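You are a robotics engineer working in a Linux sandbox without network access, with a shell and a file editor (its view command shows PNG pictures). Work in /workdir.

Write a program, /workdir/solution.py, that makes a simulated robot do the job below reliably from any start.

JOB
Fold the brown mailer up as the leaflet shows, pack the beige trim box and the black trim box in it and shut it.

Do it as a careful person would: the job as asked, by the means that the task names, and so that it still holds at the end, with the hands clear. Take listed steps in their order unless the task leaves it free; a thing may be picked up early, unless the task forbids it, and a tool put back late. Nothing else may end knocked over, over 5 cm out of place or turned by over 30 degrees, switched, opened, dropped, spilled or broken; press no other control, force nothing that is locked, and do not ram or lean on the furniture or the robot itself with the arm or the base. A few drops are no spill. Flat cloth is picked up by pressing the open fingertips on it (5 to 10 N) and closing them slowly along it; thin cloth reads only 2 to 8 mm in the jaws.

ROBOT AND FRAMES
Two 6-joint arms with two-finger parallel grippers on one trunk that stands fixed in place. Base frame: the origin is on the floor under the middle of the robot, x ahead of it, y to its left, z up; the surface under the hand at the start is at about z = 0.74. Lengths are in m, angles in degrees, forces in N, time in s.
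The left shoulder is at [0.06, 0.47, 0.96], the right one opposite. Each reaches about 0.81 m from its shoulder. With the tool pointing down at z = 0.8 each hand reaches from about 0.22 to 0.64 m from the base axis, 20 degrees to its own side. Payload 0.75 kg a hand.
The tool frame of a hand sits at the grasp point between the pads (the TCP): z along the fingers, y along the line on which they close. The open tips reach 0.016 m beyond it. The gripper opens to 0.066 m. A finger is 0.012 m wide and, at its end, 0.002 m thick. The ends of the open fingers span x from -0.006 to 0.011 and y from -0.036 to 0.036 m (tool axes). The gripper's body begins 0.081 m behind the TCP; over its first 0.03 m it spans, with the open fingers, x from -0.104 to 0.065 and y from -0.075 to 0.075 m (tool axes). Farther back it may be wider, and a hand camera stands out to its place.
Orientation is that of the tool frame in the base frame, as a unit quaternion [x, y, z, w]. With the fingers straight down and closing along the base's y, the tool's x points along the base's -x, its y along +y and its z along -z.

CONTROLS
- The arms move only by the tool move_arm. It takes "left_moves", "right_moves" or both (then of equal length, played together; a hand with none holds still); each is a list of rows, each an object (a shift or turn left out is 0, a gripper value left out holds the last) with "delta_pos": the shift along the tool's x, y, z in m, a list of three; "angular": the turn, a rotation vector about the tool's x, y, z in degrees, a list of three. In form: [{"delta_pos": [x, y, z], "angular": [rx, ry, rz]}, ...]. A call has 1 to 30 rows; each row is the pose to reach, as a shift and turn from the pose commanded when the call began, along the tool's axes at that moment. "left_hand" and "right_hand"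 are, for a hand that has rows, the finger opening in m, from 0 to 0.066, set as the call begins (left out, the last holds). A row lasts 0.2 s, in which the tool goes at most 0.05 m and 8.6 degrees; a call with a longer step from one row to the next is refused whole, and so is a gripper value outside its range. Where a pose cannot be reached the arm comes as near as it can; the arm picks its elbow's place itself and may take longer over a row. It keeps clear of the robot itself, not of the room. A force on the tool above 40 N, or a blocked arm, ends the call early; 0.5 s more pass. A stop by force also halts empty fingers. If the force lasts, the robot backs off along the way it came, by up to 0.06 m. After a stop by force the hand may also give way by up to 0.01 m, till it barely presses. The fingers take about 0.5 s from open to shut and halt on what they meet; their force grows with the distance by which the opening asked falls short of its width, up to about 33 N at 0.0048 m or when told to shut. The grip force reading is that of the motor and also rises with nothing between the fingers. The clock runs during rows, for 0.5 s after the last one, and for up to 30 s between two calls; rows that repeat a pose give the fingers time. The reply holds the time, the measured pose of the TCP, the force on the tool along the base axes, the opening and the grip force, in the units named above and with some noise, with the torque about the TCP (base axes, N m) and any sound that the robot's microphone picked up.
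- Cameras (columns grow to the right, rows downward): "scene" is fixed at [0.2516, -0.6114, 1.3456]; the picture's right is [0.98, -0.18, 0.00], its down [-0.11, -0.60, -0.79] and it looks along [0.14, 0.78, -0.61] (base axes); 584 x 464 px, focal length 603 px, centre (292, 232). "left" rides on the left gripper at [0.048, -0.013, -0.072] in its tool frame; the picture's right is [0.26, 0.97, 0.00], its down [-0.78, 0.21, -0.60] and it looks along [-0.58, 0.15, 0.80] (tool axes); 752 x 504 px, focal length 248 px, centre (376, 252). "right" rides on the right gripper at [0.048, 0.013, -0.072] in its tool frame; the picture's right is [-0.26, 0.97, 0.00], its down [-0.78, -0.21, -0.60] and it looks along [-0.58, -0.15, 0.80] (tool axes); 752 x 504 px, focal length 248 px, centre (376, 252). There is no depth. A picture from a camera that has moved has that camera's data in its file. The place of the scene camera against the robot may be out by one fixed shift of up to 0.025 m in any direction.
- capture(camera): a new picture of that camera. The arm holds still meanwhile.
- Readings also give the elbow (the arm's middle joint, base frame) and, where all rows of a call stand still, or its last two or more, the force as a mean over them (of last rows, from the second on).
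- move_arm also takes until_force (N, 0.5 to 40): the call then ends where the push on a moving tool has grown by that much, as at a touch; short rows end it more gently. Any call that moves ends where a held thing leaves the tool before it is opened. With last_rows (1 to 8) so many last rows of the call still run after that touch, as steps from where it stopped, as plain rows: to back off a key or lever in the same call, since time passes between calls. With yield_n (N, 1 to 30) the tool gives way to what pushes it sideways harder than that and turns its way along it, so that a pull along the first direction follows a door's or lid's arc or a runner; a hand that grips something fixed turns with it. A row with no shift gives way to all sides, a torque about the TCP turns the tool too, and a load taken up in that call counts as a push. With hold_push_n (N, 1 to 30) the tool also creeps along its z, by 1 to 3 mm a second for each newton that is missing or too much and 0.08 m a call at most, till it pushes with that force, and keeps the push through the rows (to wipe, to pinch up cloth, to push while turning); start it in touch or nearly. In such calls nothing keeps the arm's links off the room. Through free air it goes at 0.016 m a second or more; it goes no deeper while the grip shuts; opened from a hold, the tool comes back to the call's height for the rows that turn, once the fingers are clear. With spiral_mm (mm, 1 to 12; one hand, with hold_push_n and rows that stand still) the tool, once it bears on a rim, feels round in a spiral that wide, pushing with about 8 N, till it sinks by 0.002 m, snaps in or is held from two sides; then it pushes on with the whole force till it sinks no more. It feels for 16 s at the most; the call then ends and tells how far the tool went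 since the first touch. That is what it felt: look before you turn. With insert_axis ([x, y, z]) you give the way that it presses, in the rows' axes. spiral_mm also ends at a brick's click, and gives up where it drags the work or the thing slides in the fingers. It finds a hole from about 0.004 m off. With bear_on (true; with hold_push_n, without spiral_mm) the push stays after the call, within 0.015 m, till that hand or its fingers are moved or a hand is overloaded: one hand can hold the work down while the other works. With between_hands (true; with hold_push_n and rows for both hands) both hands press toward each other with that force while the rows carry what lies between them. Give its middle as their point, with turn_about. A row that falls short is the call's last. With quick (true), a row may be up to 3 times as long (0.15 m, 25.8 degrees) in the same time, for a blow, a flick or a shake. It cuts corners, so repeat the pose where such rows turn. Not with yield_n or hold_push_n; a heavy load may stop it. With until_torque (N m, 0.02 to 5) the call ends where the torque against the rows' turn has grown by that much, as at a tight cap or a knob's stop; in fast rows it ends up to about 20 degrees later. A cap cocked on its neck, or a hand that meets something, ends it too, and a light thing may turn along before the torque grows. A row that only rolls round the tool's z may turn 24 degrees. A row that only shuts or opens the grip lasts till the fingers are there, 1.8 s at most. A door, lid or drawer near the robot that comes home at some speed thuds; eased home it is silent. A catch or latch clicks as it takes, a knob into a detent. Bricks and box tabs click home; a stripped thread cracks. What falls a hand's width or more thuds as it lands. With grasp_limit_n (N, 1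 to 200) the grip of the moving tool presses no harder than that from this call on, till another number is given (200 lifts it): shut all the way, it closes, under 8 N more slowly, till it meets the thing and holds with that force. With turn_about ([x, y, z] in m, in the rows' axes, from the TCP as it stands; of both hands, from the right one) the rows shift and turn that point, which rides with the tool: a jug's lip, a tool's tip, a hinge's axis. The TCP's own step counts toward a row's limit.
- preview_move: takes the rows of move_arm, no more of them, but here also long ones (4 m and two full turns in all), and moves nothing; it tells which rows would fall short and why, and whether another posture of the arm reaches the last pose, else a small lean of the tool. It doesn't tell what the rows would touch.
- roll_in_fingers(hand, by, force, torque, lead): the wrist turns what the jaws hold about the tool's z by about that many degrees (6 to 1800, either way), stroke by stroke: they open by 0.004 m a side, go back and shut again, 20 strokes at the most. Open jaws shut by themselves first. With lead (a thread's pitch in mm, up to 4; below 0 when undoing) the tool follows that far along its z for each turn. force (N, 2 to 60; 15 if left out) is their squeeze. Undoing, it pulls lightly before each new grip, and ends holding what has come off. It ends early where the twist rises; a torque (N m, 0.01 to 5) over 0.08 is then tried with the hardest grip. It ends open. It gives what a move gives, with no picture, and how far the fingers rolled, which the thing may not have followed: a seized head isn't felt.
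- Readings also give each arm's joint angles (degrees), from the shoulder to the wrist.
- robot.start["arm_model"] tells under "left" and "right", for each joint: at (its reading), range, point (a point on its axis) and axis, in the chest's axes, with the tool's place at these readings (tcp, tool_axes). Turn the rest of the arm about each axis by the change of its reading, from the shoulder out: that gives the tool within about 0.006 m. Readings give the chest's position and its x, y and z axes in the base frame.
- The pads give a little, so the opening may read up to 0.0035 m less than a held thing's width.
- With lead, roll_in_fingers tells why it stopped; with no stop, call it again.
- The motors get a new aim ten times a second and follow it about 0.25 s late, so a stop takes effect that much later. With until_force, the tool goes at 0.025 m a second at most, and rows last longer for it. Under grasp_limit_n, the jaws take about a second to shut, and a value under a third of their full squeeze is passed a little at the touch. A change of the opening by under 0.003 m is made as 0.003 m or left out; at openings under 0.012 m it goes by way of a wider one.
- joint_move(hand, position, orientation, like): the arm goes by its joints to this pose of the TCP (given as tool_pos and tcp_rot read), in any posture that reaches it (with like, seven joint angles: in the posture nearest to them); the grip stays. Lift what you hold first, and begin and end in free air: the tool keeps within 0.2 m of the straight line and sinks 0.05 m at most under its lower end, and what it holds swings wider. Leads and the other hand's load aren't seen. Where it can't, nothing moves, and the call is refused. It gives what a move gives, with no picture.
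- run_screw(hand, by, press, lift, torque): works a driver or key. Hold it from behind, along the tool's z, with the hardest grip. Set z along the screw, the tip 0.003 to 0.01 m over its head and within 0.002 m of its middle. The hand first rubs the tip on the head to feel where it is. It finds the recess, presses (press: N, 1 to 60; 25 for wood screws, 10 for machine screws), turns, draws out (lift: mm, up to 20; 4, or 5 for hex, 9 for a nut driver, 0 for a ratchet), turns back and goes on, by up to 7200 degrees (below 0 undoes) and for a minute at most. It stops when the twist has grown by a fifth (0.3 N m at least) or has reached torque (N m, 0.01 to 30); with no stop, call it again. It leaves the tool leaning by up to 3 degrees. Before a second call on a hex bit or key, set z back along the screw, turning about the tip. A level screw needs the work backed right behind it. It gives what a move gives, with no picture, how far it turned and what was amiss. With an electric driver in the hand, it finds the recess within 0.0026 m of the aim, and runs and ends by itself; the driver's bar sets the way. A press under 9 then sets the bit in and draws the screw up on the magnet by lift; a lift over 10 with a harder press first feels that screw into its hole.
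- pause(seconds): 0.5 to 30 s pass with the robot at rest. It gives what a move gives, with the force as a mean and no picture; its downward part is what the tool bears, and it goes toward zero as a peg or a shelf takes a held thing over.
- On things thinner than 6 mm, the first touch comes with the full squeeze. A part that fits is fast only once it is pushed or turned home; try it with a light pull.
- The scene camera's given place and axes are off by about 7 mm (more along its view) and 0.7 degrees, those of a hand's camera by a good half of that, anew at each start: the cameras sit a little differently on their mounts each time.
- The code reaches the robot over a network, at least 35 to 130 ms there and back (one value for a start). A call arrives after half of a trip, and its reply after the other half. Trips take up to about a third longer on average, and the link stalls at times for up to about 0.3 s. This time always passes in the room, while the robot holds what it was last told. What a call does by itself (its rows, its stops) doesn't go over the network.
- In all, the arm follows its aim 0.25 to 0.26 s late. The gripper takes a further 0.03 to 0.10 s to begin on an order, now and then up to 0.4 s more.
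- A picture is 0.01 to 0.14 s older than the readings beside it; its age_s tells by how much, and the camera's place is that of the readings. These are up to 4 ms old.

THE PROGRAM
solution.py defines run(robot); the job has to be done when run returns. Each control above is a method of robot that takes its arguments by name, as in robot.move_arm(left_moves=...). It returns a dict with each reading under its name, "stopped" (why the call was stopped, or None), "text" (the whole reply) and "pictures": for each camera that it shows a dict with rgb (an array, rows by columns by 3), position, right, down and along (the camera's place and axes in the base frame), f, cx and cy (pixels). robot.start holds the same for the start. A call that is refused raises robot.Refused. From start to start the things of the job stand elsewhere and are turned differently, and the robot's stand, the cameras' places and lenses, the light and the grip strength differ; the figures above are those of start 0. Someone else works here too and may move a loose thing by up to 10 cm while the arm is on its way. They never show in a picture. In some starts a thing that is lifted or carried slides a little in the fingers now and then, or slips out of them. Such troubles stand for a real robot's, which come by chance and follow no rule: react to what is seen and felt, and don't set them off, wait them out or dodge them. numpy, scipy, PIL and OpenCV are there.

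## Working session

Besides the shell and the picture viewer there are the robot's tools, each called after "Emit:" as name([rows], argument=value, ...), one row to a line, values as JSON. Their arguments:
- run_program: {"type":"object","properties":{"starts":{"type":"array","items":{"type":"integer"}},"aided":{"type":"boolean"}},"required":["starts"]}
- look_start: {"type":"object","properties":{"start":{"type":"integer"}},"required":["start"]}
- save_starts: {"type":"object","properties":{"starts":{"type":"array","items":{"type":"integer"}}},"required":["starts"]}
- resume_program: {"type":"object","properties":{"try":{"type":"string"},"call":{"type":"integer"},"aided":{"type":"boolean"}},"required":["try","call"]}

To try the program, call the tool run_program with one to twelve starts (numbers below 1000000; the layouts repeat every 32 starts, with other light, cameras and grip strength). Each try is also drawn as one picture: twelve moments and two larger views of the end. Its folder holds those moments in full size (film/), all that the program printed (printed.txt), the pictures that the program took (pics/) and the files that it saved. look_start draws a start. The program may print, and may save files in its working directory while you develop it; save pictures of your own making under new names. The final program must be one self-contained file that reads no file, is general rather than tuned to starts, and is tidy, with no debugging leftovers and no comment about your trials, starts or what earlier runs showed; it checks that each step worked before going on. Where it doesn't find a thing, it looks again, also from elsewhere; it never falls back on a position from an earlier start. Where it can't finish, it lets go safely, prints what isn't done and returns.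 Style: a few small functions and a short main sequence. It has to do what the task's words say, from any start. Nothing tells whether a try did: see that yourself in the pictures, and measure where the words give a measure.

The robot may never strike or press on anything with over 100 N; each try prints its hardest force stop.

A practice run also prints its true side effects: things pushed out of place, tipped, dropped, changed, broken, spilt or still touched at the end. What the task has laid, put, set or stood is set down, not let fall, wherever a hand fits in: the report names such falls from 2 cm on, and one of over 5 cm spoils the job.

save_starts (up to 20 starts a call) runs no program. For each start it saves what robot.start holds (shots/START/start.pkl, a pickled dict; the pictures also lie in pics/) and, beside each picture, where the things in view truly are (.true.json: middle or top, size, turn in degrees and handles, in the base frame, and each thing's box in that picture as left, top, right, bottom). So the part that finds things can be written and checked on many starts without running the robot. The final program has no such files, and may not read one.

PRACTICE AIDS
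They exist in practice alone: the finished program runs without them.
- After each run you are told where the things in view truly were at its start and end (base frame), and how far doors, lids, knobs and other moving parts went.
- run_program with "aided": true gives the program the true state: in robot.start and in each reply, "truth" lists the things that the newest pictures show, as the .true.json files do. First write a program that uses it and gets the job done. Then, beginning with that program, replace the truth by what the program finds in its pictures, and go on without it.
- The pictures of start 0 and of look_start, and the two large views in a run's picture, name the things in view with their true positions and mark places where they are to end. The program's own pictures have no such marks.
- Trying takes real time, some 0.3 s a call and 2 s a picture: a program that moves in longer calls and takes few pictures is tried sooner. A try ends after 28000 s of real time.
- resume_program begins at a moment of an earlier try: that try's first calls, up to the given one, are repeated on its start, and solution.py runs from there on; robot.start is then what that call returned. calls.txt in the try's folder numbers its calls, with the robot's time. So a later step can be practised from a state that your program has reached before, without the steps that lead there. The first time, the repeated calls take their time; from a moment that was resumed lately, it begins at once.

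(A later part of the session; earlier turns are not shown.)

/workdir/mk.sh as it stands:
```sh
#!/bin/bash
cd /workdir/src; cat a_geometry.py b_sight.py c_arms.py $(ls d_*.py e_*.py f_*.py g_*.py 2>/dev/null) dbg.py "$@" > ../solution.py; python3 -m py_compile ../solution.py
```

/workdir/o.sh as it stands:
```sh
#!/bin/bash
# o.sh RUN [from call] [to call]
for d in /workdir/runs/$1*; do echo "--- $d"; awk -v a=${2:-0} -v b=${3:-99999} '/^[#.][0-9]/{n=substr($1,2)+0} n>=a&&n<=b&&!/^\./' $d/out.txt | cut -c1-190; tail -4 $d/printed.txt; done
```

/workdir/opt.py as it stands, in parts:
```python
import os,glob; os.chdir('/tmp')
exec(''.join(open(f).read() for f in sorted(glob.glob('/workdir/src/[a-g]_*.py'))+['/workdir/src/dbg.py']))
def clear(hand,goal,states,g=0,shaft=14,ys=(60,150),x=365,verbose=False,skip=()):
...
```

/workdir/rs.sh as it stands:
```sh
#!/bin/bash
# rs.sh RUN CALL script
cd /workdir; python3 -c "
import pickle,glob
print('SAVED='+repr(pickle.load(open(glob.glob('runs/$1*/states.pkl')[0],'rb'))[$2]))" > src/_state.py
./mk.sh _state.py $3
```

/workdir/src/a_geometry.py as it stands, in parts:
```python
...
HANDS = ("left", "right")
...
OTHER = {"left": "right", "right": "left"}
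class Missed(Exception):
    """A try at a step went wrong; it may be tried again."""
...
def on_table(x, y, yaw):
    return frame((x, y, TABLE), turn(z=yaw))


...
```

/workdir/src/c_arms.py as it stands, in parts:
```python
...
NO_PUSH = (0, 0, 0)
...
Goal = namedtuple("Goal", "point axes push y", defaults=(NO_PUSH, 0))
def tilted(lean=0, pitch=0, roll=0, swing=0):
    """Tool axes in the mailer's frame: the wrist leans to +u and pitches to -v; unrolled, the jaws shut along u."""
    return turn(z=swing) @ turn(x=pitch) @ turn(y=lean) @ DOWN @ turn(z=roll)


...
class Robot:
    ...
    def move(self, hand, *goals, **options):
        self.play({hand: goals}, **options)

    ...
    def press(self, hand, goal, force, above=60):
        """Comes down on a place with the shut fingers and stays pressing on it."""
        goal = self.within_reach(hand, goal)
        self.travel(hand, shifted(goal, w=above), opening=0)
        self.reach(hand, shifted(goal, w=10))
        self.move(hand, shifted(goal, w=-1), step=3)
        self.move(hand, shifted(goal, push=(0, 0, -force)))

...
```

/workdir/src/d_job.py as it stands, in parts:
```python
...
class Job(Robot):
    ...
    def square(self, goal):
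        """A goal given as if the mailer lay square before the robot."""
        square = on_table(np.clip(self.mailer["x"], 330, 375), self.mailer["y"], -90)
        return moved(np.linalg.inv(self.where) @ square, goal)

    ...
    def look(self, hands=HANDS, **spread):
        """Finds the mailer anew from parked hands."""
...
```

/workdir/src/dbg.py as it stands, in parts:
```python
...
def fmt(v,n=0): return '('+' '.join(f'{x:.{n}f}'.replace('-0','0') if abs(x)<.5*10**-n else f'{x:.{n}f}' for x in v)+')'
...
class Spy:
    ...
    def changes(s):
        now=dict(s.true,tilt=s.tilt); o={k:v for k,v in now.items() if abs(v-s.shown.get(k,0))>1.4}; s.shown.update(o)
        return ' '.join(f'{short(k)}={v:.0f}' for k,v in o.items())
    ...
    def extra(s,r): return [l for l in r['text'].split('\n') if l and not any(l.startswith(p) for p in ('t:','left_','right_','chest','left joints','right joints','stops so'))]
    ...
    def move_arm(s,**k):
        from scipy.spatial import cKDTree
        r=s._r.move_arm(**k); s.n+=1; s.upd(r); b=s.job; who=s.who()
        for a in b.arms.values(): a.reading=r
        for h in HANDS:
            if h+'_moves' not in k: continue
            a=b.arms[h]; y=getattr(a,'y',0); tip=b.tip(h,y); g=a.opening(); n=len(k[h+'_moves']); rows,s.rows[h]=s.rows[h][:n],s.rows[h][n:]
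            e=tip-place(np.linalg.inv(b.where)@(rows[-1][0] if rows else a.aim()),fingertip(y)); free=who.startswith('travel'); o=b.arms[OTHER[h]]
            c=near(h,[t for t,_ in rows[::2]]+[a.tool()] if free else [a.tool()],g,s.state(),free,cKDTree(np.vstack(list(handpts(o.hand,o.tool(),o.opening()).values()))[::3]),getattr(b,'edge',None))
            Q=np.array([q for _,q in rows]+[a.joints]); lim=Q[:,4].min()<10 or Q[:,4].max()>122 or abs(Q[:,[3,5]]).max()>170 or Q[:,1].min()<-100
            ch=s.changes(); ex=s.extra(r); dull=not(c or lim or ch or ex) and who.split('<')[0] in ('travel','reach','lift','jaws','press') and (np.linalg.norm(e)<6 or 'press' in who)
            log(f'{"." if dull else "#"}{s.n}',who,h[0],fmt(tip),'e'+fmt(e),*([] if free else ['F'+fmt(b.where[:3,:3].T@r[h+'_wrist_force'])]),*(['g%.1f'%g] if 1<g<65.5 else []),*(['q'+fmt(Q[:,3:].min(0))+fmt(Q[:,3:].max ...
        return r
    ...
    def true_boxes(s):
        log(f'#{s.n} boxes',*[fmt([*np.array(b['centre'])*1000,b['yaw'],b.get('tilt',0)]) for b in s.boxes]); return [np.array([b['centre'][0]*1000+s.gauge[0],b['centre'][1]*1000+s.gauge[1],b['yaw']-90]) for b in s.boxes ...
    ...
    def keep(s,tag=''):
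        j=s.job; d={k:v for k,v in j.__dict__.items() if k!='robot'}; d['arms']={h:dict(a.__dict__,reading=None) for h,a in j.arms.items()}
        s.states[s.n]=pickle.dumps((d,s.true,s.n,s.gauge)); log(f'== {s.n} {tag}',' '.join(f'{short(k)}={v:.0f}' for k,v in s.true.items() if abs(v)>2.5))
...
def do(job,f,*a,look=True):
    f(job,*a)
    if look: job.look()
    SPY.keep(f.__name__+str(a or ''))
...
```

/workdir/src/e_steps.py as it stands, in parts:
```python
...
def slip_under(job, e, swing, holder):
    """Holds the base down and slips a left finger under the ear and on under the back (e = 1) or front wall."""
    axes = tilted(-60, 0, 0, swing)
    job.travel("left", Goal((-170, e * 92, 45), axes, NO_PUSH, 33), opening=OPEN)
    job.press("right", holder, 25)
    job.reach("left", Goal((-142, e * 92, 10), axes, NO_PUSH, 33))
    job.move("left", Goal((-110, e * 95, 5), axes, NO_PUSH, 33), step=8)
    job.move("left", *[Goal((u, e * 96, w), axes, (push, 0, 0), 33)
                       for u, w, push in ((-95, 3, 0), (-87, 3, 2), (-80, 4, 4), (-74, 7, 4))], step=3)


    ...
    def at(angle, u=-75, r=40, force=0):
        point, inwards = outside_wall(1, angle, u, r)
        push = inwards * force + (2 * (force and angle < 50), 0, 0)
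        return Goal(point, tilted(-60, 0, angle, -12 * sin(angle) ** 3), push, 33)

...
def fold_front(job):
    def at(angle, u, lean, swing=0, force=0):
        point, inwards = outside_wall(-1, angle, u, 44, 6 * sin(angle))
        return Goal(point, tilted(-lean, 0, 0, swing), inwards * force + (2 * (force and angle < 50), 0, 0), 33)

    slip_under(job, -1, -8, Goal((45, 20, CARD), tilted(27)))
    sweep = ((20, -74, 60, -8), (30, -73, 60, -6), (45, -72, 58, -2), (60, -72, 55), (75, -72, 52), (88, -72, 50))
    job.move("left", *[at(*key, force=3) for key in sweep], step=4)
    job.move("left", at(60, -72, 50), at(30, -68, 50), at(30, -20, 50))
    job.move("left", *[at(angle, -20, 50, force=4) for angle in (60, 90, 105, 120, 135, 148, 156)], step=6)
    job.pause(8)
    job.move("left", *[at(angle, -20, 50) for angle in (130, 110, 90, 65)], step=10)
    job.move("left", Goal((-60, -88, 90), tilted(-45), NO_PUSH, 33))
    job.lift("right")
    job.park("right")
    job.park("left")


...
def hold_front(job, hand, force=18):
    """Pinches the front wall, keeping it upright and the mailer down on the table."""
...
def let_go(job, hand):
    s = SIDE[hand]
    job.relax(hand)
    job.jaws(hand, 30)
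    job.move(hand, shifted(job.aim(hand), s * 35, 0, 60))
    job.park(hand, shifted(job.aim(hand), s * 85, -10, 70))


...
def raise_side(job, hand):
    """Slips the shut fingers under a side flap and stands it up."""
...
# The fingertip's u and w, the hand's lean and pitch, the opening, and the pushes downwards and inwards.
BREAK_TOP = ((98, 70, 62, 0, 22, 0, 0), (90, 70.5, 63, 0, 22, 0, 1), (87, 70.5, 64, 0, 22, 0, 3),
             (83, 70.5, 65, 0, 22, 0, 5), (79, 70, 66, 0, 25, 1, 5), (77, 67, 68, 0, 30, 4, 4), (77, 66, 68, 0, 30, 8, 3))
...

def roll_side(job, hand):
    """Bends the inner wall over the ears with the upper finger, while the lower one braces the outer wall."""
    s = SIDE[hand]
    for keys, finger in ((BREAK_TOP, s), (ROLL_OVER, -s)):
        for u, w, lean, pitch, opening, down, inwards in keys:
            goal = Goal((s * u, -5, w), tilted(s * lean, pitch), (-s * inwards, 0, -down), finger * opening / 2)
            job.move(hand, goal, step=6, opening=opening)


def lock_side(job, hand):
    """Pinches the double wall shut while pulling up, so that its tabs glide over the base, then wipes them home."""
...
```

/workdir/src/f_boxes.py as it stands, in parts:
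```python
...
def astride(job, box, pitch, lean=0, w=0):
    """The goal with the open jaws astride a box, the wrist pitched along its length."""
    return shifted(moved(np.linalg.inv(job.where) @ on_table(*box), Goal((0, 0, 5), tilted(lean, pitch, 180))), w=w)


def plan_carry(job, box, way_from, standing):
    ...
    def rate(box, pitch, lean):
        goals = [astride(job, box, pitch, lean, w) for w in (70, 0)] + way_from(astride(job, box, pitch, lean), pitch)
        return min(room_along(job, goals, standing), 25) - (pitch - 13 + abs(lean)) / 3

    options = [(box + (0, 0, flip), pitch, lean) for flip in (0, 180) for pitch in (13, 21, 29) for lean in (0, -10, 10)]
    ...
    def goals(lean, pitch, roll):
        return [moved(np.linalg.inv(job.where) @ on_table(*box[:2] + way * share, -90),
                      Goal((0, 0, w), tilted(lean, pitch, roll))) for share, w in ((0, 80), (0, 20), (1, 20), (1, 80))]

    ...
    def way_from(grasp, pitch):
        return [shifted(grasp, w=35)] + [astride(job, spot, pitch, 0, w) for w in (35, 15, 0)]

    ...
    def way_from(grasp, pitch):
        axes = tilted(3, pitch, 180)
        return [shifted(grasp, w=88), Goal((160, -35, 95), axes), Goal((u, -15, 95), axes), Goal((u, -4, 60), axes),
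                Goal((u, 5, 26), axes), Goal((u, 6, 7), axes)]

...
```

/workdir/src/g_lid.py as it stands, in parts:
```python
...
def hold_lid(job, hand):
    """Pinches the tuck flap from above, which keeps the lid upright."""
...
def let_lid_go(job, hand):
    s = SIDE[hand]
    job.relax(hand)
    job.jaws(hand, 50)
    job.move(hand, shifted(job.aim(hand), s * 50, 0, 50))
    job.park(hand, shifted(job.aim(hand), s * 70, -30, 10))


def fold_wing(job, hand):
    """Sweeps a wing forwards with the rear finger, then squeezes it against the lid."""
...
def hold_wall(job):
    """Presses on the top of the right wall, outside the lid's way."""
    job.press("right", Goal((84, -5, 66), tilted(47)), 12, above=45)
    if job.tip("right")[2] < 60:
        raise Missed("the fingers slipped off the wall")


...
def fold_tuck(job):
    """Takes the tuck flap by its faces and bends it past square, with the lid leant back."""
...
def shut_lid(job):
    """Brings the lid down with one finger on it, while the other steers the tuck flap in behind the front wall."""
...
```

```bash
cd /workdir; grep -c "topL=\|topR=" runs/*/out.txt 2>/dev/null | grep -v ":0" | tr '\n' ' ' | sed 's#runs/##g; s#/out.txt##g'; echo; for r in 094 095 096 097 098; do echo "--- $r"; grep "topL\|innerL" runs/$r*/out.txt | cut -c1-140 | head -14; done
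```

```text
040_start18:1 041_start18:1 042_start18:18 043_start18:1 044_start18:12 045_start18:12 046_start18:6 047_start18:3 048_start18:2 049_start18:2 050_start18:2 051_start18:3 053_start18:11 054_start18:3 055_start18:8 056_start18:6 057_start18:7 058_start18:5 059_start18:4 060_start18:7 061_start18:2 062_start18:1 063_start18:3 064_start18:24 065_start18:9 066_start18:8 067_start18:1 068_start18:2 069_start18:1 070_start18:2 071_start18:1 073_start18:1 074_start18:2 075_start18:2 076_start18:2 077_start18:1 078_start18:1 079_start18:2 080_start18:2 094_start30:18 095_start30:19 096_start30:3 097_start30:18 098_start30:18 099_start30:37 100_start30:13 101_start30:14 102_start30:26 103_start30:7 104_start30:1 105_start17:7 
--- 094
#282 raise_side l (-99 -5 56) e(0 0 0) F(-5 -4 4) outerL=80 innerL=20
== 282 raised x=364 y=70 yaw=-86 innerR=14 front=89 fearL=96 outerL=80 back=87 fearR=97 bearL=97 innerL=20 bearR=94
#284 roll l (-95 -3 54) e(2 2 2) F(-1 0 -4) g52.0 topL=4 innerL=23
#285 roll l (-89 -3 52) e(1 2 2) F(-4 -3 6) g52.0 topL=7 innerL=29
#286 roll l (-88 -3 40) e(2 2 4) F(-6 -4 8) g52.7 topL=13 innerL=41
#287 roll l (-88 -3 29) e(2 2 4) F(-4 -4 10) g53.0 topL=15 innerL=64
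#288 roll l (-88 -2 37) e(2 3 3) F(2 4 6) g40.8 outerL=89 topL=9 innerL=81
#289 roll l (-89 -2 41) e(0 3 2) F(-1 5 9) g31.5 innerL=103
== 290 seated x=364 y=69 yaw=-86 innerR=14 front=89 fearL=96 outerL=87 back=86 topL=10 fearR=97 bearL=97 innerL=104 bearR=94
#291 roll l (-88 -3 44) e(1 2 3) F(-2 1 1) g26.5 outerL=90 innerL=108
#292 roll l (-87 -2 47) e(2 3 6) F(-3 -2 2) g22.2 topL=11 innerL=122
#293 roll l (-87 -3 41) e(2 2 3) F(-2 0 -2) g23.8 topL=9 bearL=93 innerL=132
#294 roll l (-88 -5 33) e(1 0 1) F(-6 -2 6) g28.0 fearL=91 bearL=90 innerL=138
== 295 over x=364 y=69 yaw=-86 innerR=14 front=89 fearL=90 outerL=90 back=86 topL=8 fearR=97 bearL=90 innerL=138 bearR=94
--- 095
#286 roll l (-87 -3 71) e(0 2 1) F(-8 -4 5) g21.7 fearL=98 topL=6
#287 roll l (-86 -1 72) e(-3 4 1) F(-13 -5 6) g21.7 fearL=108 topL=13 bearL=104
#288 roll l (-84 2 72) e(-5 7 2) F(-13 -4 8) g24.8 fearL=114 topL=16
#289 roll l (-81 0 70) e(-4 5 3) F(-10 -5 13) g30.5 topL=35 innerL=22
#290 roll l (-81 1 70) e(-4 6 4) F(-8 -2 18) g31.5 topL=45
== 290 seated x=364 y=69 yaw=-86 innerR=14 front=88 fearL=115 outerL=91 back=86 topL=45 fearR=97 bearL=104 innerL=22 bearR=94
#291 roll l (-93 1 45) e(-4 6 4) F(-7 2 4) g27.0 topL=70
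#292 roll l (-93 2 50) e(-4 7 9) F(-16 -8 14) g22.0 y=68 topL=86 innerL=18
#293 roll l (-86 -2 44) e(3 3 6) F(-3 -1 2) g23.5 fearL=96 topL=95 bearL=95 innerL=39
#294 roll l (-87 -4 34) e(2 1 2) F(-5 -4 5) g27.2 fearL=94 topL=97 bearL=93 innerL=50
#295 roll l (-87 -4 18) e(2 1 1) F(-5 -2 4) g38.5 fearL=90 bearL=90 innerL=53
== 295 over x=365 y=68 yaw=-86 innerR=14 front=88 fearL=90 outerL=90 back=86 topL=98 fearR=97 bearL=90 innerL=53 bearR=94
#296  l (-77 -7 20) e(6 -2 3) F(8 3 -4) g21.0 topL=85 innerL=82
#297 pause topL=69 innerL=107
--- 096
#297  l (-87 -6 17) e(2 -1 0) F(8 4 -4) g27.5 x=363 innerL=62
    outerL=89.6 topL=98.1 innerL=62.2 front=88.7 back=86.2 g27.2 g2.0
#299  l (-88 -5 19) e(1 0 2) F(-2 -1 0) g19.0 stopped in row 1 (left hand): the held thing left the tool; the commanded pose is now the meas
== 301 end x=363 y=68 yaw=-86 innerR=14 front=89 fearL=89 outerL=89 back=86 topL=79 fearR=97 bearL=89 innerL=90 bearR=94
--- 097
#296  l (-84 -7 20) e(5 -2 3) F(8 2 1) g25.3 innerL=64
#297 pause topL=96 innerL=66 g24.5
    outerL=89.1 topL=95.8 innerL=66.1 front=88.0 back=86.2 g24.5 g2.2
#298  l (-82 -7 20) e(7 -2 3) F(10 4 -1) g22.5 topL=90 innerL=75
#299 pause topL=85 innerL=82 g20.5
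    outerL=89.0 topL=84.7 innerL=81.6 front=88.1 back=86.1 g20.5 g2.2
#300  l (-82 -7 21) e(7 -2 4) F(9 1 -0) g18.5 topL=80 innerL=89
#301 pause topL=76 innerL=95 g16.5
    outerL=89.2 topL=75.7 innerL=95.2 front=88.1 back=86.1 g16.5 g2.2
#302  l (-80 -7 19) e(5 -2 2) F(5 1 20) g15.8 innerL=98
#303 pause topL=74 g15.5
    outerL=89.3 topL=74.1 innerL=97.9 front=88.1 back=86.1 g15.5 g2.2
    outerL=89.3 topL=73.8 innerL=98.5 front=87.9 back=86.1 g15.5 g2.2
#306  l (-80 -8 19) e(5 -3 2) F(0 -3 -4) g12.5 topL=70 innerL=106
--- 098
#296  l (-86 -2 17) e(4 1 4) F(-1 -1 2) g24.5 stopped in row 1 (left hand): the held thing left the tool; the commanded pose is now the meas
    outerL=89.1 topL=92.4 innerL=70.6 front=88.5 back=86.1 g24.3 g2.2
#300  l (-89 0 19) e(1 3 5) F(2 0 1) g9.2 x=368 y=66 topL=70 innerL=110
#301 pause topL=80 innerL=99 g14.3
    outerL=89.6 topL=80.1 innerL=99.1 front=89.2 back=85.5 g14.3 g2.0
    outerL=89.7 topL=81.3 innerL=99.1 front=89.2 back=87.4 g8.5 g2.0
    outerL=89.7 topL=81.3 innerL=99.1 front=89.2 back=87.5 g8.5 g2.0
    outerL=89.7 topL=81.3 innerL=99.1 front=89.2 back=87.5 g8.5 g2.0
    outerL=89.7 topL=81.3 innerL=99.1 front=89.2 back=87.6 g8.5 g2.0
    outerL=89.7 topL=81.3 innerL=99.1 front=89.2 back=87.6 g8.5 g2.0
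#312  l (-86 -1 19) e(4 2 5) F(2 1 24) g8.5 back=88 topL=82
    outerL=89.7 topL=82.2 innerL=98.2 front=89.2 back=87.7 g8.5 g2.0
#315 jaws l (-85 0 19) e(5 3 5) F(2 0 -3) g19.5 innerL=97
    outerL=89.6 topL=82.6 innerL=96.7 front=89.2 back=87.9 g19.5 g2.0
```

```bash
cd /workdir; ls old dev; for r in 044 045 064 065; do echo "--- $r"; grep "topL\|topR" runs/$r*/out.txt | cut -c1-150 | head -16; done; grep -n "def " runs/064*/solution.py | tail -12
```

```text
dev:
_state.py
base.py
clear.py
e1.py
e10.py
e11.py
e12.py
e13.py
e14.py
e2.py
e3.py
e4.py
e5.py
e6.py
e7.py
e8.py
e9.py
kin0.py
model.py
prim.py
r.py
seq.py
trk0.py

old:
ev.py
geo.py
lay.py
plan.py
rect.py
t1.py
t10.py
t11.py
t12.py
t13.py
t14.py
t15.py
t2.py
t3.py
t4.py
t5.py
t6.py
t7.py
t8.py
t9.py
--- 044
#173 press r (149 0 3) e(-1 0 1) F(-1 -1 9) W0.1  | l.f+/outerL:0 l.f-/outerL:0 r.f+/outerR:-0 r.f+/topR:-0 r.f-/outerR:0 r.f-/topR:-0
#174 drag r (149 10 3) e(-1 0 1) F(5 -7 9) W-1.8  | l.f+/outerL:0 l.f-/outerL:-0 r.f+/outerR:1 r.f+/topR:-1 r.f-/outerR:1 r.f-/topR:-1
#200 (10, 121, 2) l (-206 -6 22) e(2 2 1) F(-1 0 -6) W0.3 outerL=5 topL=2 innerL=19 | l.f+/innerL:1
#201 (25, 119, 2) l (-197 -8 50) e(-1 -0 0) F(0 -0 -7) W1.5 outerL=12 topL=6 innerL=26 | l.f+/innerL:1
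#202 (45, 116) l (-175 -6 82) e(-5 2 -0) F(-2 -0 -6) W2.3 outerL=26 topL=9 innerL=31 | l.f+/innerL:1
#203 (70, 114) l (-134 -5 108) e(-6 3 0) F(-2 1 -6) W2.4 front=79 outerL=47 fearL=76 topL=11 innerL=35 | l.f+/innerL:-0
#205 back l (-208 -8 92) e(-2 1 -1) F(2 7 -3) W-1.1 outerL=30 fearL=74 bearL=70 topL=1 innerL=18 | 
#207 under l (-183 -7 54) e(-3 1 -1) F(-3 -6 4) W1.1 g33.3 outerL=4 topL=13 innerL=61 | l.f-/innerL:-0
#208 al 55 l (-148 -6 81) e(-3 2 3) F(-2 1 -4) W1.2 g12.4 outerL=20 topL=11 innerL=68 | l.f-/innerL:-1
#213 roll 57 66 l (-48 -6 87) e(9 2 21) F(-4 -11 17) W-2.3 g36.3 front=74 back=64 outerL=43 fearL=97 bearL=94 topL=10 | l.f+/innerL:-1
#219 roll 55 38 l (-29 -5 70) e(26 4 32) F(-3 -13 29) W-5.9 g37.2 front=79 back=68 outerL=55 fearL=134 bearL=121 topL=10 M=372,95,741/-93 | l.f+/inner
#222 roll 72 26 l (-38 -3 68) e(31 12 42) F(-0 4 3) W-9.7 g24.7 stopped in row 1 (left hand): the force on the tool passed its limit at 46 N (the read
#223 pinch l (-84 20 34) e(6 3 8) F(-0 2 2) W-2.5 g0.0 front=82 outerL=19 fearL=88 bearL=67 topL=4 innerL=107 M=380,98,742/-91 | l.f+/innerL:-1
#224 pause 1 outerL=15 fearL=87 topL=6 innerL=108 M=379,98,741/-90
--- 045
#191 (12, 122, 32, 1.5) l (-208 -8 26) e(-0 0 1) F(-2 3 -5) W1.2 outerL=3 topL=5 innerL=25 | l.f-/innerL:-0
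#192 (25, 117, 36, 1.5) l (-194 -7 52) e(1 1 3) F(-0 5 -6) W0.1 outerL=12 topL=8 innerL=31 | l.f-/innerL:-1
#193 (40, 104, 44) l (-172 -8 67) e(-3 0 0) F(-3 -1 3) W1.2 outerL=17 topL=13 innerL=40 | l.f+/innerL:1 l.f-/innerL:-1
#194 (55, 80, 52) l (-138 -10 66) e(-3 -2 1) F(-3 -4 3) W1.1 outerL=45 topL=7 innerL=37 | l.f+/innerL:-0 l.f-/innerL:-0
#195 (70, 62, 55, 0, 2) l (-109 -11 65) e(2 -3 6) F(-5 -6 10) W1.2 outerL=73 fearL=83 bearL=80 topL=1 innerL=25 | l.f+/topL:1 l.f-/topL:0 l.f-/innerL:
#196 (85, 57, 55, 0, 2) l (-95 -11 59) e(0 -3 3) F(-4 -5 3) W0.8 outerL=85 fearL=88 bearL=87 topL=0 | l.f+/outerL:0 l.f-/outerL:-1 l.f-/topL:0
#197 roll 94 54 l (-97 -10 54) e(-3 -2 -0) F(-3 -1 -5) W1.3 g21.8 outerL=92 fearL=96 bearL=94 topL=2 | l.f-/topL:-0 l.f-/innerL:-1
#198 roll 93 50 l (-98 -9 49) e(-5 -1 -1) F(-2 0 -5) W1.8 g43.7 outerL=94 fearL=102 bearL=98 topL=6 innerL=32 | l.f-/innerL:-1
#199 roll 92 47 l (-96 -8 48) e(-3 1 2) F(-2 -1 -0) W1.4 g44.0 outerL=97 fearL=114 bearL=105 topL=21 innerL=54 | l.f-/innerL:-1
#212 draw r (76 -2 51) e(7 -2 -17) F(1 0 3) W0.8 g5.3 topL=20 | l.f-/innerL:-1
#214 roll 91 44 l (-93 -5 47) e(-2 3 3) F(-5 -4 4) W1.5 g44.0 fearL=106 bearL=107 topL=38 innerL=71 | l.f-/innerL:-0
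#216 roll 91 28 l (-90 -3 32) e(1 5 4) F(-5 -5 4) W0.7 g44.0 topL=36 innerL=101 | l.f+/outerL:-0 l.f-/innerL:1
#219 pinch l (-74 -2 34) e(7 5 7) F(6 4 -0) W-1.7 g29.5 M=359,96,742/-90 | l.f+/outerL:-1 l.f+/topL:2 l.f-/innerL:1
--- 064
#325 hold l (-84 1 49) e(1 6 4) F(6 6 1) W1.2 g9.1 front=89 back=90 outerL=90 fearL=90 bearL=90 fearR=71 bearR=71 topL=80 lid=-1 innerL=100 innerR=14 
#335 in r (200 -6 19) e(3 -1 -5) F(1 -0 -5) W0.8 g30.6 outerR=4 topR=3 innerR=19 | r.f-/innerR:0
#336 grip r (186 -7 30) e(1 -3 -3) F(-2 2 1) W-0.1 g8.6 outerR=8 topR=5 innerR=22 M=357,101,742/-88 | r.f+/innerR:2 r.f-/innerR:-0
#337 pause 0.5 outerR=3 topR=9 innerR=33 M=356,100,742/-89
#338 lift r (138 -7 102) e(19 10 -8) F(18 -8 1) W4.6 g4.6 front=85 outerR=28 fearR=73 bearR=70 topR=31 innerR=27 M=362,104,753/-86 t8 | 
#339 pause 1 front=86 outerR=55 fearR=84 bearR=84 topR=12 innerR=14 M=358,106,746/-88 t3
#340 ease r (158 -7 82) e(1 -2 -7) F(-8 7 -5) W-0.5 g2.2 front=88 outerR=36 fearR=81 bearR=81 topR=11 innerR=15 M=358,106,744/-88 t2 | r.f-/innerR:-1
#343 raise r (106 -9 60) e(-0 3 5) F(6 -3 6) W2.3 g0.0 front=87 outerR=75 fearR=87 bearR=87 topR=12 innerR=16 M=360,113,741/-86 | r.f+/outerR:-0 r.f+/
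#345 roll 97 52 64 52 0 r (100 -8 45) e(3 -3 -7) F(-4 6 -6) W1.2 g51.8 topR=14 | r.f+/innerR:-0
#346 roll 90 50 64 52 0 r (90 -8 49) e(0 -3 -1) F(6 -5 4) W1.0 g51.9 topR=18 innerR=21 | r.f+/innerR:-0 r.f-/outerR:1
#347 roll 90 36 64 52 1 r (89 -7 36) e(-1 -2 -0) F(7 -4 7) W1.8 g52.7 topR=26 innerR=30 | r.f+/innerR:-0 r.f-/outerR:0
#348 roll 90 25 65 52 2 r (89 -7 26) e(-1 -2 0) F(9 -4 9) W1.6 g53.4 topR=41 innerR=36 | r.f+/innerR:-1 r.f-/outerR:-0
#349 roll 90 36 67 40 3 r (88 -7 34) e(-2 -2 -2) F(-3 5 0) W1.4 g41.2 topR=47 innerR=30 | r.f+/innerR:-0 r.f-/outerR:-0
#350 roll 89 43 69 30 6 r (89 -6 41) e(-0 -2 -2) F(-0 3 9) W1.3 g31.5 topR=48 innerR=26 | r.f+/innerR:-0 r.f-/outerR:-0
#351 roll 89 41 70 30 16 r (91 -8 32) e(2 -2 -9) F(5 -1 17) W2.1 g32.8 outerR=86 topR=90 innerR=25 | 
#353 roll 89 45 57 22 24 r (89 -7 39) e(0 -2 -6) F(-2 3 18) W1.4 g26.6 outerR=87 topR=87 innerR=40 | 
--- 065
#352 roll 89 41 70 30 8 r (91 -6 34) e(2 -1 -7) F(4 0 4) W1.7 g31.9 front=87 back=87 outerL=90 outerR=86 fearL=90 bearL=90 fearR=89 bearR=89 topL=80 t
#353 roll 89 43 57 26 5 r (89 -8 38) e(-0 -3 -5) F(1 -0 -0) W1.6 g26.7 outerR=90 topR=94 | r.f+/innerR:-1 r.f+/topR:0 r.f-/outerR:-0
#354 roll 89 42 43 22 3 r (88 -7 41) e(-1 -2 -1) F(4 -2 2) W1.3 g23.2 topR=99 innerR=29 | r.f+/innerR:-1 r.f+/topR:2 r.f-/outerR:-1
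#355 rel l (-78 -2 52) e(5 3 4) F(6 3 -4) W-1.4 g20.0 M=359,114,742/-87 t1 | l.f+/outerL:-1 l.f+/topL:-0 r.f+/innerR:-0 r.f+/topR:0 r.f-/outerR:1
#356 rel l (-83 -2 105) e(2 3 5) F(0 -0 -5) W-1.8 g20.0 M=359,114,741/-87 | r.f+/innerR:-1 r.f+/topR:1 r.f-/outerR:-0
#359 park l (-190 -15 133) e(-1 5 3) F(4 5 -2) W-2.2 g20.0 innerR=27 M=359,115,741/-87 | r.f+/innerR:-0 r.f+/topR:2 r.f-/outerR:0
#363 pinch r (81 -3 24) e(-0 3 2) F(10 -5 3) W0.4 g22.2 outerR=89 topR=98 innerR=64 M=362,120,742/-86 | r.f+/innerR:-1 r.f-/outerR:2
#365 pinch r (81 -5 24) e(-4 2 2) F(-10 5 -1) W-0.6 g19.9 topR=89 innerR=75 M=362,120,742/-85 | r.f+/innerR:-1 r.f-/outerR:1
#366 pause 1 topR=86 innerR=79 M=362,120,741/-85
#367 open r (81 -4 27) e(-2 2 3) F(11 -6 3) W-0.3 g18.5 topR=85 innerR=82 M=363,120,742/-85 t1 | r.f+/innerR:-1 r.f-/outerR:0
#368 rise r (80 -3 47) e(-1 0 -5) F(-9 4 -5) W-0.3 g16.0 topR=78 innerR=92 M=361,117,754/-85 t7 | r.f-/outerR:-1 r.f-/fearR:1 r.f-/topR:-0
#371 open r (73 -4 48) e(2 2 -7) F(-11 6 -4) W0.4 g29.9 outerR=88 innerR=73 M=356,93,751/-84 t6 | r.f-/outerR:-1 r.f-/topR:0
#372 rise r (62 -7 94) e(1 -1 -6) F(-7 4 -4) W-0.3 g30.0 outerR=86 topR=71 innerR=66 M=357,69,769/-81 t18 | 
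310:def flap(a,s,v=-8):
316:def flap2(a,s,v=-5,grip=15):
318:    def roll(keys):
326:def rock(a,o,e,N,gs,u=60,v=-2):
330:def rolls(a,s,keys,v=-5):
335:def stand(a):
337:    def at(th,u,r,d,t): c,s=cs(th); return P(u,54.1+r*c+d*s,r*s-d*c),orient(a,180,t,-90)
345:def flap_up(a,s,v=-5):
350:def flap_in(a,s,v=-5):
359:def flap_lift(a,s,v=-5,top=85):
364:    def at(al,ps,r=42): return P(s*(88.2+70*cs(al)[0]+r*cs(ps)[0]),v,1.3+70*cs(al)[1]+r*cs(ps)[1]),jaws(a,s,90-ps)
371:def run(robot):
```

```bash
cd /workdir; python3 - <<'E'
import re
p='src/e_steps.py'; s=open(p).read()
a=s.index('BREAK_TOP = '); b=s.index('def roll_side')
s=s[:a]+'''BREAK_TOP = ((99, 76, 62, 0, 22, 0, 0), (91, 76, 62, 0, 22, 0, 0), (87, 76, 62, 0, 22, 0, 2), (83, 75.5, 62, 0, 22, 1, 5),
             (79.5, 73, 62, 0, 24, 3, 5), (77, 69.5, 62, 0, 28, 4, 3))
ROLL_OVER = ((89.5, 44, 61, 0, 44, 0, 1), (89.5, 38, 57, 2, 44, 1, 1), (89.5, 32, 47, 5, 41, 1, 1),
             (89.5, 32, 32, 10, 33, 1, 1), (89, 29, 14, 20, 31, 1, 0), (89, 20, 0, 25, 36, 0, 0))


'''+s[b:]
s=s.replace('''    job.move("left", at(60, -72, 50), at(30, -68, 50), at(30, -20, 50))
    job.move("left", *[at(angle, -20, 50, force=4) for angle in (60, 90, 105, 120, 135, 148, 156)], step=6)
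''','''    job.move("left", at(60, -72, 50), *[Goal((u, -118, 42), tilted(-50), NO_PUSH, 33) for u in (-72, -20)])
    job.move("left", *[at(angle, -20, 50, force=2) for angle in (60, 90, 105, 120, 135, 146)], step=6)
''')
s=s.replace('job.press("right", holder, 25)','job.press("right", holder, 22)')
open(p,'w').write(s)
p='src/d_job.py'; s=open(p).read()
s=s.replace('on_table(np.clip(self.mailer["x"], 330, 375), self.mailer["y"], -90)','on_table(np.clip(self.mailer["x"], 330, 375), np.clip(self.mailer["y"], 0, 150), -90)')
open(p,'w').write(s)
p='src/dbg.py'; s=open(p).read()
s=s.replace("ch=s.changes(); ex=s.extra(r);","ch=s.changes(); ex=s.extra(r)+(['H'+fmt(b.where[:3,:3].T@r[o.hand+'_wrist_force'])] if np.linalg.norm(r[o.hand+'_wrist_force'])>30 else []);")
open(p,'w').write(s)
E
cat > src/x2.py <<'E'
def main(job):
    for h in HANDS:
        if h=='right': hold_front(job,'left'); job.look([h])
        raise_side(job,h); roll_side(job,h); ok=lock_side(job,h); let_go(job,OTHER[h]); job.look(); SPY.keep(h+' side')
        if not ok: raise Missed('not locked')
    do(job,slide,(375,35,-90)); do(job,pack); SPY.true_boxes()
E
./rs.sh 105_start17 329 x2.py
```

```text
(no output)
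```

Emit:
resume_program(try="105_start17", call=329, aided=true)

```text
start 17: the program ran to its end; ended at 1041 s after 190 calls; force stops 0; side effects: none; picture: runs/106_start17/film.png
truly, at the start (base frame, m): brown mailer middle [0.256, 0.09, 0.741], turned -75.0 degrees; trim box middle [0.272, -0.228, 0.75], turned 147.0 degrees; brown mailer inside top [0.26, 0.091, 0.743], turned -75.0 degrees; trim box middle [0.516, -0.139, 0.75], turned -110.0 degrees; brown mailer right inner wall middle [0.304, -0.093, 0.741], turned to 0.0 degrees (shut 90.0, open 0.0); brown mailer right wall top middle [0.295, -0.06, 0.741], turned to 0.0 degrees (shut 90.0, open 0.0); brown mailer back wall middle [0.339, 0.111, 0.741], turned to -0.0 degrees (shut 90.0, open 0.0); brown mailer right outer wall middle [0.286, -0.026, 0.741], turned to -0.0 degrees (shut 90.0, open 0.0); brown mailer lid middle [0.42, 0.133, 0.741], turned to -0.0 degrees (shut 90.0, open 0.0); brown mailer right back ear middle [0.365, 0.006, 0.741], turned to 0.0 degrees (shut 90.0, open 0.0); brown mailer right lid wing middle [0.446, 0.036, 0.741], turned to 0.0 degrees (shut 90.0, open 0.0); brown mailer left back ear middle [0.31, 0.216, 0.741], turned to 0.0 degrees (shut 90.0, open 0.0); brown mailer right front ear middle [0.202, -0.036, 0.741], turned to -0.0 degrees (shut 90.0, open 0.0); brown mailer left lid wing middle [0.395, 0.23, 0.741], turned to 0.0 degrees (shut 90.0, open 0.0); brown mailer left outer wall middle [0.226, 0.206, 0.741], turned to -0.0 degrees (shut 90.0, open 0.0); brown mailer tuck flap middle [0.498, 0.153, 0.741], turned to -0.0 degrees (shut 90.0, open 0.0)
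truly, at the end (base frame, m): brown mailer middle [0.375, 0.029, 0.741], turned -90.0 degrees; trim box middle [0.414, -0.121, 0.75], turned -106.0 degrees; brown mailer inside top [0.379, 0.029, 0.743], turned -90.0 degrees; trim box middle [0.375, -0.26, 0.75], turned -106.0 degrees; brown mailer right lid wing middle [0.43, -0.071, 0.857], turned to 0.0 degrees (shut 90.0, open 0.0); brown mailer right wall top middle [0.375, -0.057, 0.805], turned to 80.7 degrees (shut 90.0, open 0.0); brown mailer left lid wing middle [0.429, 0.129, 0.857], turned to 0.8 degrees (shut 90.0, open 0.0); brown mailer left wall top middle [0.374, 0.114, 0.805], turned to 81.1 degrees (shut 90.0, open 0.0); brown mailer tuck flap middle [0.43, 0.029, 0.937], turned to 0.4 degrees (shut 90.0, open 0.0); brown mailer right outer wall middle [0.375, -0.06, 0.773], turned to 89.6 degrees (shut 90.0, open 0.0); brown mailer right inner wall middle [0.375, -0.053, 0.775], turned to 98.6 degrees (shut 90.0, open 0.0); brown mailer left outer wall middle [0.374, 0.117, 0.773], turned to 89.6 degrees (shut 90.0, open 0.0); brown mailer left inner wall middle [0.374, 0.11, 0.775], turned to 98.1 degrees (shut 90.0, open 0.0); brown mailer lid middle [0.43, 0.029, 0.857], turned to 0.3 degrees (shut 90.0, open 0.0); brown mailer front wall middle [0.321, 0.028, 0.773], turned to 90.1 degrees (shut 90.0, open 0.0); leather swatch middle [0.301, 0.49, 0.758], turned -90.0 degrees
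truly, parts that move: brown mailer right inner wall turns from 90 (shut) to 0 (open) degrees: 0 at the start, 0 to 105.5 on the way, 98.6 at the end; brown mailer right wall top turns from 90 (shut) to 0 (open) degrees: 0 at the start, -0.3 to 99.1 on the way, 80.7 at the end; brown mailer back wall turns from 90 (shut) to 0 (open) degrees: -0 at the start, -0 to 149.9 on the way, 89.5 at the end; brown mailer right outer wall turns from 90 (shut) to 0 (open) degrees: -0 at the start, -0.1 to 90.6 on the way, 89.6 at the end; brown mailer lid turns from 90 (shut) to 0 (open) degrees: -0 at the start, -1.9 to 9.1 on the way, 0.3 at the end; brown mailer right back ear turns from 90 (shut) to 0 (open) degrees: 0 at the start, -34.1 to 160.5 on the way, 89.5 at the end; brown mailer right lid wing turns from 90 (shut) to 0 (open) degrees: 0 at the start, 0 to 0 on the way, 0 at the end; brown mailer left back ear turns from 90 (shut) to 0 (open) degrees: 0 at the start, -34.4 to 163.8 on the way, 89.5 at the end
```

```bash
cd /workdir; ./o.sh 106 | cut -c1-160
```

```text
--- /workdir/runs/106_start17
#334 raise_side l (-214 -6 4) e(1 -1 0) F(-2 -6 3) 
#335 raise_side l (-98 -5 58) e(2 0 3) F(-5 -4 3) outerL=80 innerL=20
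#336 roll_side l (-100 -4 75) e(-1 1 -1) F(2 2 3) g22.0 back=88
#337 roll_side l (-93 -3 76) e(-2 2 0) F(-4 -4 4) g22.0 outerL=84
#338 roll_side l (-86 -5 77) e(1 0 1) F(-5 -4 4) g22.0 outerL=89
#339 roll_side l (-82 -5 76) e(1 0 1) F(-7 -6 6) g22.0 outerL=90 innerL=24 topL=7
#340 roll_side l (-79 -5 74) e(1 0 1) F(-8 -5 9) g25.5 innerL=32 topL=17
#341 roll_side l (-76 -5 73) e(1 0 3) F(-6 -6 10) g29.6 innerL=34 topL=30
#342 roll_side l (-91 -3 45) e(-1 2 1) F(-4 -1 -6) g43.5 innerL=27 topL=19
#343 roll_side l (-90 -3 42) e(0 2 4) F(0 1 -1) g44.1 innerL=35 topL=25
#344 roll_side l (-89 -1 37) e(1 4 5) F(-2 -1 -1) g41.6 innerL=41 topL=52
#345 roll_side l (-88 -4 35) e(1 1 3) F(-1 0 -2) g32.9 innerL=39 topL=88
#346 roll_side l (-87 -5 30) e(2 0 1) F(-5 -2 5) g30.4 q(-29 9 -7)(54 16 80) bearL=92 innerL=47 topL=98 fearL=92
#347 roll_side l (-88 -6 20) e(1 -1 0) F(-5 -3 5) g33.4 bearL=90 outerL=89 innerL=54 fearL=90
#348 lock_side l (-87 -5 19) e(2 -2 -2) F(9 4 -6) g25.1 y=44 innerL=63
#349 lock_side l (-87 -5 22) e(2 -2 1) F(8 2 -4) g8.4 innerL=108 topL=72
#351 lock_side l (-86 -5 22) e(4 -2 0) F(7 2 -4) g8.7 
#353 lock_side l (-86 -5 17) e(4 -2 1) F(2 -1 23) g9.1 heard: click, click innerL=99 topL=81
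#354 relax<lock_side l (-82 -7 18) e(-1 -2 1) F(-6 -2 -2) g8.9 
#356 lock_side l (-87 -26 101) e(-2 -1 -4) F(-1 0 -5) g22.0 
#358 relax<let_go r (32 -55 42) e(0 0 0) F(5 -2 -3) g2.5 
#360 let_go r (66 -56 101) e(-1 -1 -1) F(-7 6 -4) g30.4 
#366 look share 0.92 n 680 (355 48 -89) err (-0.5 1.6 -0.3) 
== 366 left side x=355 y=45 yaw=-89 innerR=14 back=88 bearR=93 bearL=90 fearR=96 outerL=90 innerL=98 topL=81 fearL=90 front=89
#370 hold_front l (-33 -55 44) e(-1 0 0) F(-6 -3 4) g43.9 
#372 hold_front l (-31 -55 44) e(1 0 1) F(1 -2 20) g2.9 tilt=2
#374 look share 0.93 n 351 (354 48 -89) err (-2.6 2.1 -0.3) 
#375 travel<raise_side r (235 -5 61) e(1 0 1) y=46
#377 raise_side r (216 -6 3) e(1 -1 -1) F(8 -6 4) 
#378 raise_side r (97 -4 59) e(-3 1 4) F(5 -4 4) innerR=18 outerR=83 tilt=0
#379 roll_side r (100 -4 75) e(1 1 -1) F(-4 6 -6) g22.0 outerR=80
#380 roll_side r (94 -3 75) e(3 2 -1) F(6 -6 4) g22.0 outerR=86
#381 roll_side r (86 -5 77) e(-1 0 1) F(6 -4 4) g22.0 outerR=90
#382 roll_side r (83 -4 77) e(0 1 2) F(9 -5 6) g21.9 innerR=23 topR=9
#383 roll_side r (80 -4 75) e(0 1 2) F(10 -6 7) g25.3 innerR=30 topR=20 bearR=95
#384 roll_side r (76 -3 73) e(-1 2 3) F(5 -5 9) g29.3 topR=38
#385 roll_side r (89 -3 46) e(0 2 2) F(4 -1 -5) g44.1 innerR=25 topR=25
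#386 roll_side r (89 -1 44) e(-1 4 6) F(3 1 -2) g44.6 innerR=30 topR=31
#387 roll_side r (89 -1 37) e(-1 4 5) F(4 -1 0) g40.9 innerR=37 topR=56
#388 roll_side r (88 0 38) e(-1 5 6) F(4 0 0) g31.9 innerR=34 topR=86
#389 roll_side r (89 0 32) e(0 5 3) F(7 -2 7) g29.6 innerR=44 topR=99 bearR=93
#390 roll_side r (88 -3 23) e(-1 2 3) F(10 -4 6) g36.1 innerR=50 fearR=94
#391 lock_side r (88 -3 21) e(-1 0 0) F(-1 1 1) g24.9 stopped in row 1 (right hand): the held thing left the tool; the commanded pose is now the measured one y=
#394 lock_side l (-31 -53 44) e(0 1 1) F(1 1 21) g2.7 
#394 lock_side r (89 -3 22) e(-1 0 1) F(-12 4 -4) g24.5 
#395 lock_side r (89 -3 22) e(-1 0 1) F(-11 4 -6) g24.5 
#396 lock_side r (89 -2 24) e(-1 1 3) F(-7 3 -4) g8.6 innerR=106 topR=75 fearR=90
#398 lock_side r (87 -2 24) e(-2 1 2) F(-11 4 -1) g8.9 
#400 lock_side r (88 -3 17) e(-2 0 1) F(-1 0 22) g9.1 heard: click, click innerR=100 topR=81
#401 relax<lock_side r (83 -4 18) e(0 -1 1) F(4 -2 -3) g8.9 
#402 jaws<lock_side r (82 -4 20) e(-1 -1 2) F(3 -2 -1) g22.0 back=89
#403 lock_side r (85 -26 104) e(0 -1 -1) F(-8 4 -3) g22.0 
#405 relax<let_go l (-32 -53 44) e(1 0 1) F(1 1 -2) g2.7 front=89
#407 let_go l (-68 -52 103) e(-1 1 0) F(5 5 -4) g29.6 
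#413 look share 0.92 n 638 (356 51 -88) err (-0.1 2.6 -0.1) 
== 413 right side x=356 y=47 yaw=-88 innerR=99 topR=81 back=89 outerR=90 bearR=90 bearL=90 fearR=90 outerL=90 innerL=98 topL=81 fearL=90 front=89
#417 hold_front<slide r (32 -54 45) e(0 1 1) F(5 -4 4) g43.9 
#419 hold_front<slide r (29 -54 46) e(-3 1 3) F(3 -2 3) g2.7 
#420 slide<do r (32 -54 46) e(0 1 3) F(-8 5 -5) g2.7 x=375 y=30
#421 relax<let_go r (34 -54 46) e(2 0 0) F(-5 3 -1) g2.7 y=28
#423 let_go<slide r (68 -54 108) e(1 -1 1) F(-8 6 -4) g29.6 
#429 look share 0.90 n 629 (375 32 -90) err (-0.6 1.6 0.6) 
== 429 slide((375, 35, -90),) x=375 y=29 yaw=-90 innerR=99 topR=81 back=90 outerR=90 bearR=90 bearL=90 fearR=90 outerL=90 innerL=98 topL=81 fearL=90 front=90
#436 boxes (285 -327 750 -90 0) (357 -324 750 -92 0)
#436 plan -37 (285 -326 -180) 13 0
#441 pull_box<carry_box r (309 -44 18) e(1 -2 -2) F(5 -5 3) 
#450 boxes (264 -274 750 -90 0) (357 -324 750 -92 0)
#450 plan -37 (264 -273 -180) 13 0
#455 pull_box<carry_box r (281 -49 20) e(1 -3 0) F(4 -9 9) 
#464 boxes (329 -249 750 -90 0) (364 -325 750 -100 0)
#464 plan -37 (329 -248 -180) 13 0
#469 pull_box<carry_box r (255 12 20) e(-2 -7 0) F(6 -9 9) 
#478 boxes (390 -224 750 -90 0) (369 -324 750 -107 0)
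#478 plan -37 (369 -323 -197) 13 0
#484 pull_box<carry_box r (290 1 21) e(5 0 1) F(7 -5 7) 
#493 boxes (403 -187 750 -105 0) (377 -259 750 -105 0)
#493 plan -37 (377 -258 -195) 13 0
#498 pull_box<carry_box r (224 10 20) e(4 2 0) F(8 -5 10) 
#507 boxes (414 -122 750 -105 0) (385 -192 750 -105 0)
#507 plan -37 (385 -191 -195) 13 0
#512 pull_box<carry_box r (290 -1 21) e(-2 0 1) F(-4 6 -2) 
#519 look share 0.88 n 614 (375 32 -90) err (-0.6 1.8 0.6) 
== 519 pack x=375 y=29 yaw=-90 innerR=99 topR=81 back=90 outerR=90 bearR=90 bearL=90 fearR=90 outerL=90 innerL=98 topL=81 fearL=90 front=90
#519 boxes (414 -121 750 -106 0) (375 -260 750 -106 0)
== 519 end x=375 y=29 yaw=-90 innerR=99 topR=81 back=90 outerR=90 bearR=90 bearL=90 fearR=90 outerL=90 innerL=98 topL=81 fearL=90 front=90
```

```bash
cd /workdir; python3 - <<'E'
p='src/e_steps.py'; s=open(p).read()
s=s.replace("(79.5, 73, 62, 0, 24, 3, 5), (77, 69.5, 62, 0, 28, 4, 3))","(79, 73, 62, 0, 25, 3, 6), (75, 68, 62, 0, 31, 5, 4))")
open(p,'w').write(s)
p='src/f_boxes.py'; s=open(p).read()
s=s.replace("""        goals = [astride(job, box, pitch, lean, w) for w in (70, 0)] + way_from(astride(job, box, pitch, lean), pitch)
""","""        goals = [astride(job, box, pitch, lean, w) for w in (70, 0)]
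        goals += way_from(goals[-1], pitch)[:3 if standing else None]
""")
open(p,'w').write(s)
E
cat > src/x2.py <<'E'
def main(job):
    do(job,pack); SPY.true_boxes()
    if job.edge+340>45: do(job,slide,(372,job.edge+340,-90))
    for h in ('right','left'):
        hold_lid(job,OTHER[h]); fold_wing(job,h); let_lid_go(job,OTHER[h]); job.look(); SPY.keep(h+' wing')
    hold_wall(job); fold_tuck(job); SPY.keep('tuck'); shut_lid(job); job.look()
E
./rs.sh 106 429 x2.py
```

```text
(no output)
```

Emit:
resume_program(try="106_start17", call=100, aided=true)

```text
start 17: the program ran to its end; ended at 202 s after 4 calls; force stops 1, the hardest at 40 N; side effects: none; picture: runs/107_start17/film.png
truly, at the start (base frame, m): brown mailer middle [0.256, 0.09, 0.741], turned -75.0 degrees; trim box middle [0.272, -0.228, 0.75], turned 147.0 degrees; brown mailer inside top [0.26, 0.091, 0.743], turned -75.0 degrees; trim box middle [0.516, -0.139, 0.75], turned -110.0 degrees; brown mailer right inner wall middle [0.304, -0.093, 0.741], turned to 0.0 degrees (shut 90.0, open 0.0); brown mailer right wall top middle [0.295, -0.06, 0.741], turned to 0.0 degrees (shut 90.0, open 0.0); brown mailer back wall middle [0.339, 0.111, 0.741], turned to -0.0 degrees (shut 90.0, open 0.0); brown mailer right outer wall middle [0.286, -0.026, 0.741], turned to -0.0 degrees (shut 90.0, open 0.0); brown mailer lid middle [0.42, 0.133, 0.741], turned to -0.0 degrees (shut 90.0, open 0.0); brown mailer right back ear middle [0.365, 0.006, 0.741], turned to 0.0 degrees (shut 90.0, open 0.0); brown mailer right lid wing middle [0.446, 0.036, 0.741], turned to 0.0 degrees (shut 90.0, open 0.0); brown mailer left back ear middle [0.31, 0.216, 0.741], turned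 to 0.0 degrees (shut 90.0, open 0.0); brown mailer right front ear middle [0.202, -0.036, 0.741], turned to -0.0 degrees (shut 90.0, open 0.0); brown mailer left lid wing middle [0.395, 0.23, 0.741], turned to 0.0 degrees (shut 90.0, open 0.0); brown mailer left outer wall middle [0.226, 0.206, 0.741], turned to -0.0 degrees (shut 90.0, open 0.0); brown mailer tuck flap middle [0.498, 0.153, 0.741], turned to -0.0 degrees (shut 90.0, open 0.0)
truly, at the end (base frame, m): brown mailer middle [0.256, 0.09, 0.741], turned -75.0 degrees; trim box middle [0.272, -0.228, 0.75], turned 147.0 degrees; brown mailer inside top [0.26, 0.091, 0.743], turned -75.0 degrees; trim box middle [0.516, -0.139, 0.75], turned -110.0 degrees; brown mailer right inner wall middle [0.304, -0.093, 0.741], turned to 0.0 degrees (shut 90.0, open 0.0); brown mailer right wall top middle [0.295, -0.06, 0.741], turned to 0.0 degrees (shut 90.0, open 0.0); brown mailer right outer wall middle [0.286, -0.026, 0.741], turned to -0.0 degrees (shut 90.0, open 0.0); brown mailer right front ear middle [0.202, -0.036, 0.741], turned to -0.0 degrees (shut 90.0, open 0.0); brown mailer left inner wall middle [0.209, 0.273, 0.741], turned to 0.0 degrees (shut 90.0, open 0.0); brown mailer right back ear middle [0.365, 0.006, 0.741], turned to 0.0 degrees (shut 90.0, open 0.0); brown mailer left wall top middle [0.217, 0.24, 0.741], turned to 0.0 degrees (shut 90.0, open 0.0); brown mailer left back ear middle [0.31, 0.216, 0.741], turned to 0.0 degrees (shut 90.0, open 0.0); brown mailer left outer wall middle [0.226, 0.206, 0.741], turned to -0.0 degrees (shut 90.0, open 0.0); brown mailer left lid wing middle [0.395, 0.23, 0.741], turned to 0.0 degrees (shut 90.0, open 0.0); leather swatch middle [0.223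, 0.49, 0.758], turned -90.0 degrees; leather swatch middle [0.301, 0.49, 0.758], turned -90.0 degrees
truly, parts that move: brown mailer right inner wall turns from 90 (shut) to 0 (open) degrees: 0 at the start, 0 to 0 on the way, 0 at the end; brown mailer right wall top turns from 90 (shut) to 0 (open) degrees: 0 at the start, 0 to 0 on the way, 0 at the end; brown mailer back wall turns from 90 (shut) to 0 (open) degrees: -0 at the start, -0 to -0 on the way, -0 at the end; brown mailer right outer wall turns from 90 (shut) to 0 (open) degrees: -0 at the start, -0 to -0 on the way, -0 at the end; brown mailer lid turns from 90 (shut) to 0 (open) degrees: -0 at the start, -0 to -0 on the way, -0 at the end; brown mailer right back ear turns from 90 (shut) to 0 (open) degrees: 0 at the start, 0 to 0 on the way, 0 at the end; brown mailer right lid wing turns from 90 (shut) to 0 (open) degrees: 0 at the start, 0 to 0 on the way, 0 at the end; brown mailer left back ear turns from 90 (shut) to 0 (open) degrees: 0 at the start, 0 to 0 on the way, 0 at the end
```

```bash
cd /workdir; head -3 runs/106*/calls.txt; tail -2 runs/106*/calls.txt; ./o.sh 107 | cut -c1-160 | head -20
```

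```text
1 0.8 s joint_move
2 1.7 s joint_move
3 7.3 s move_arm
518 1041.2 s capture
519 1041.3 s capture
--- /workdir/runs/107_start17
#430 jaws<survey r (258 -106 4) e(52 -33 -227) F(0 2 3) 
#431 travel<survey r (256 -111 7) e(74 -60 -253) g65.0 stopped in row 7 (right hand): the force on the tool passed its limit at 40 N (the readings are from afte
MISSED Missed('stopped in row 7 (right hand): the force on the tool passed its limit at 40 N (the readings are from after the stop); the commanded pose is now t
== 433 end x=256 y=90 yaw=-75 back=90 fearL=90 front=90
```

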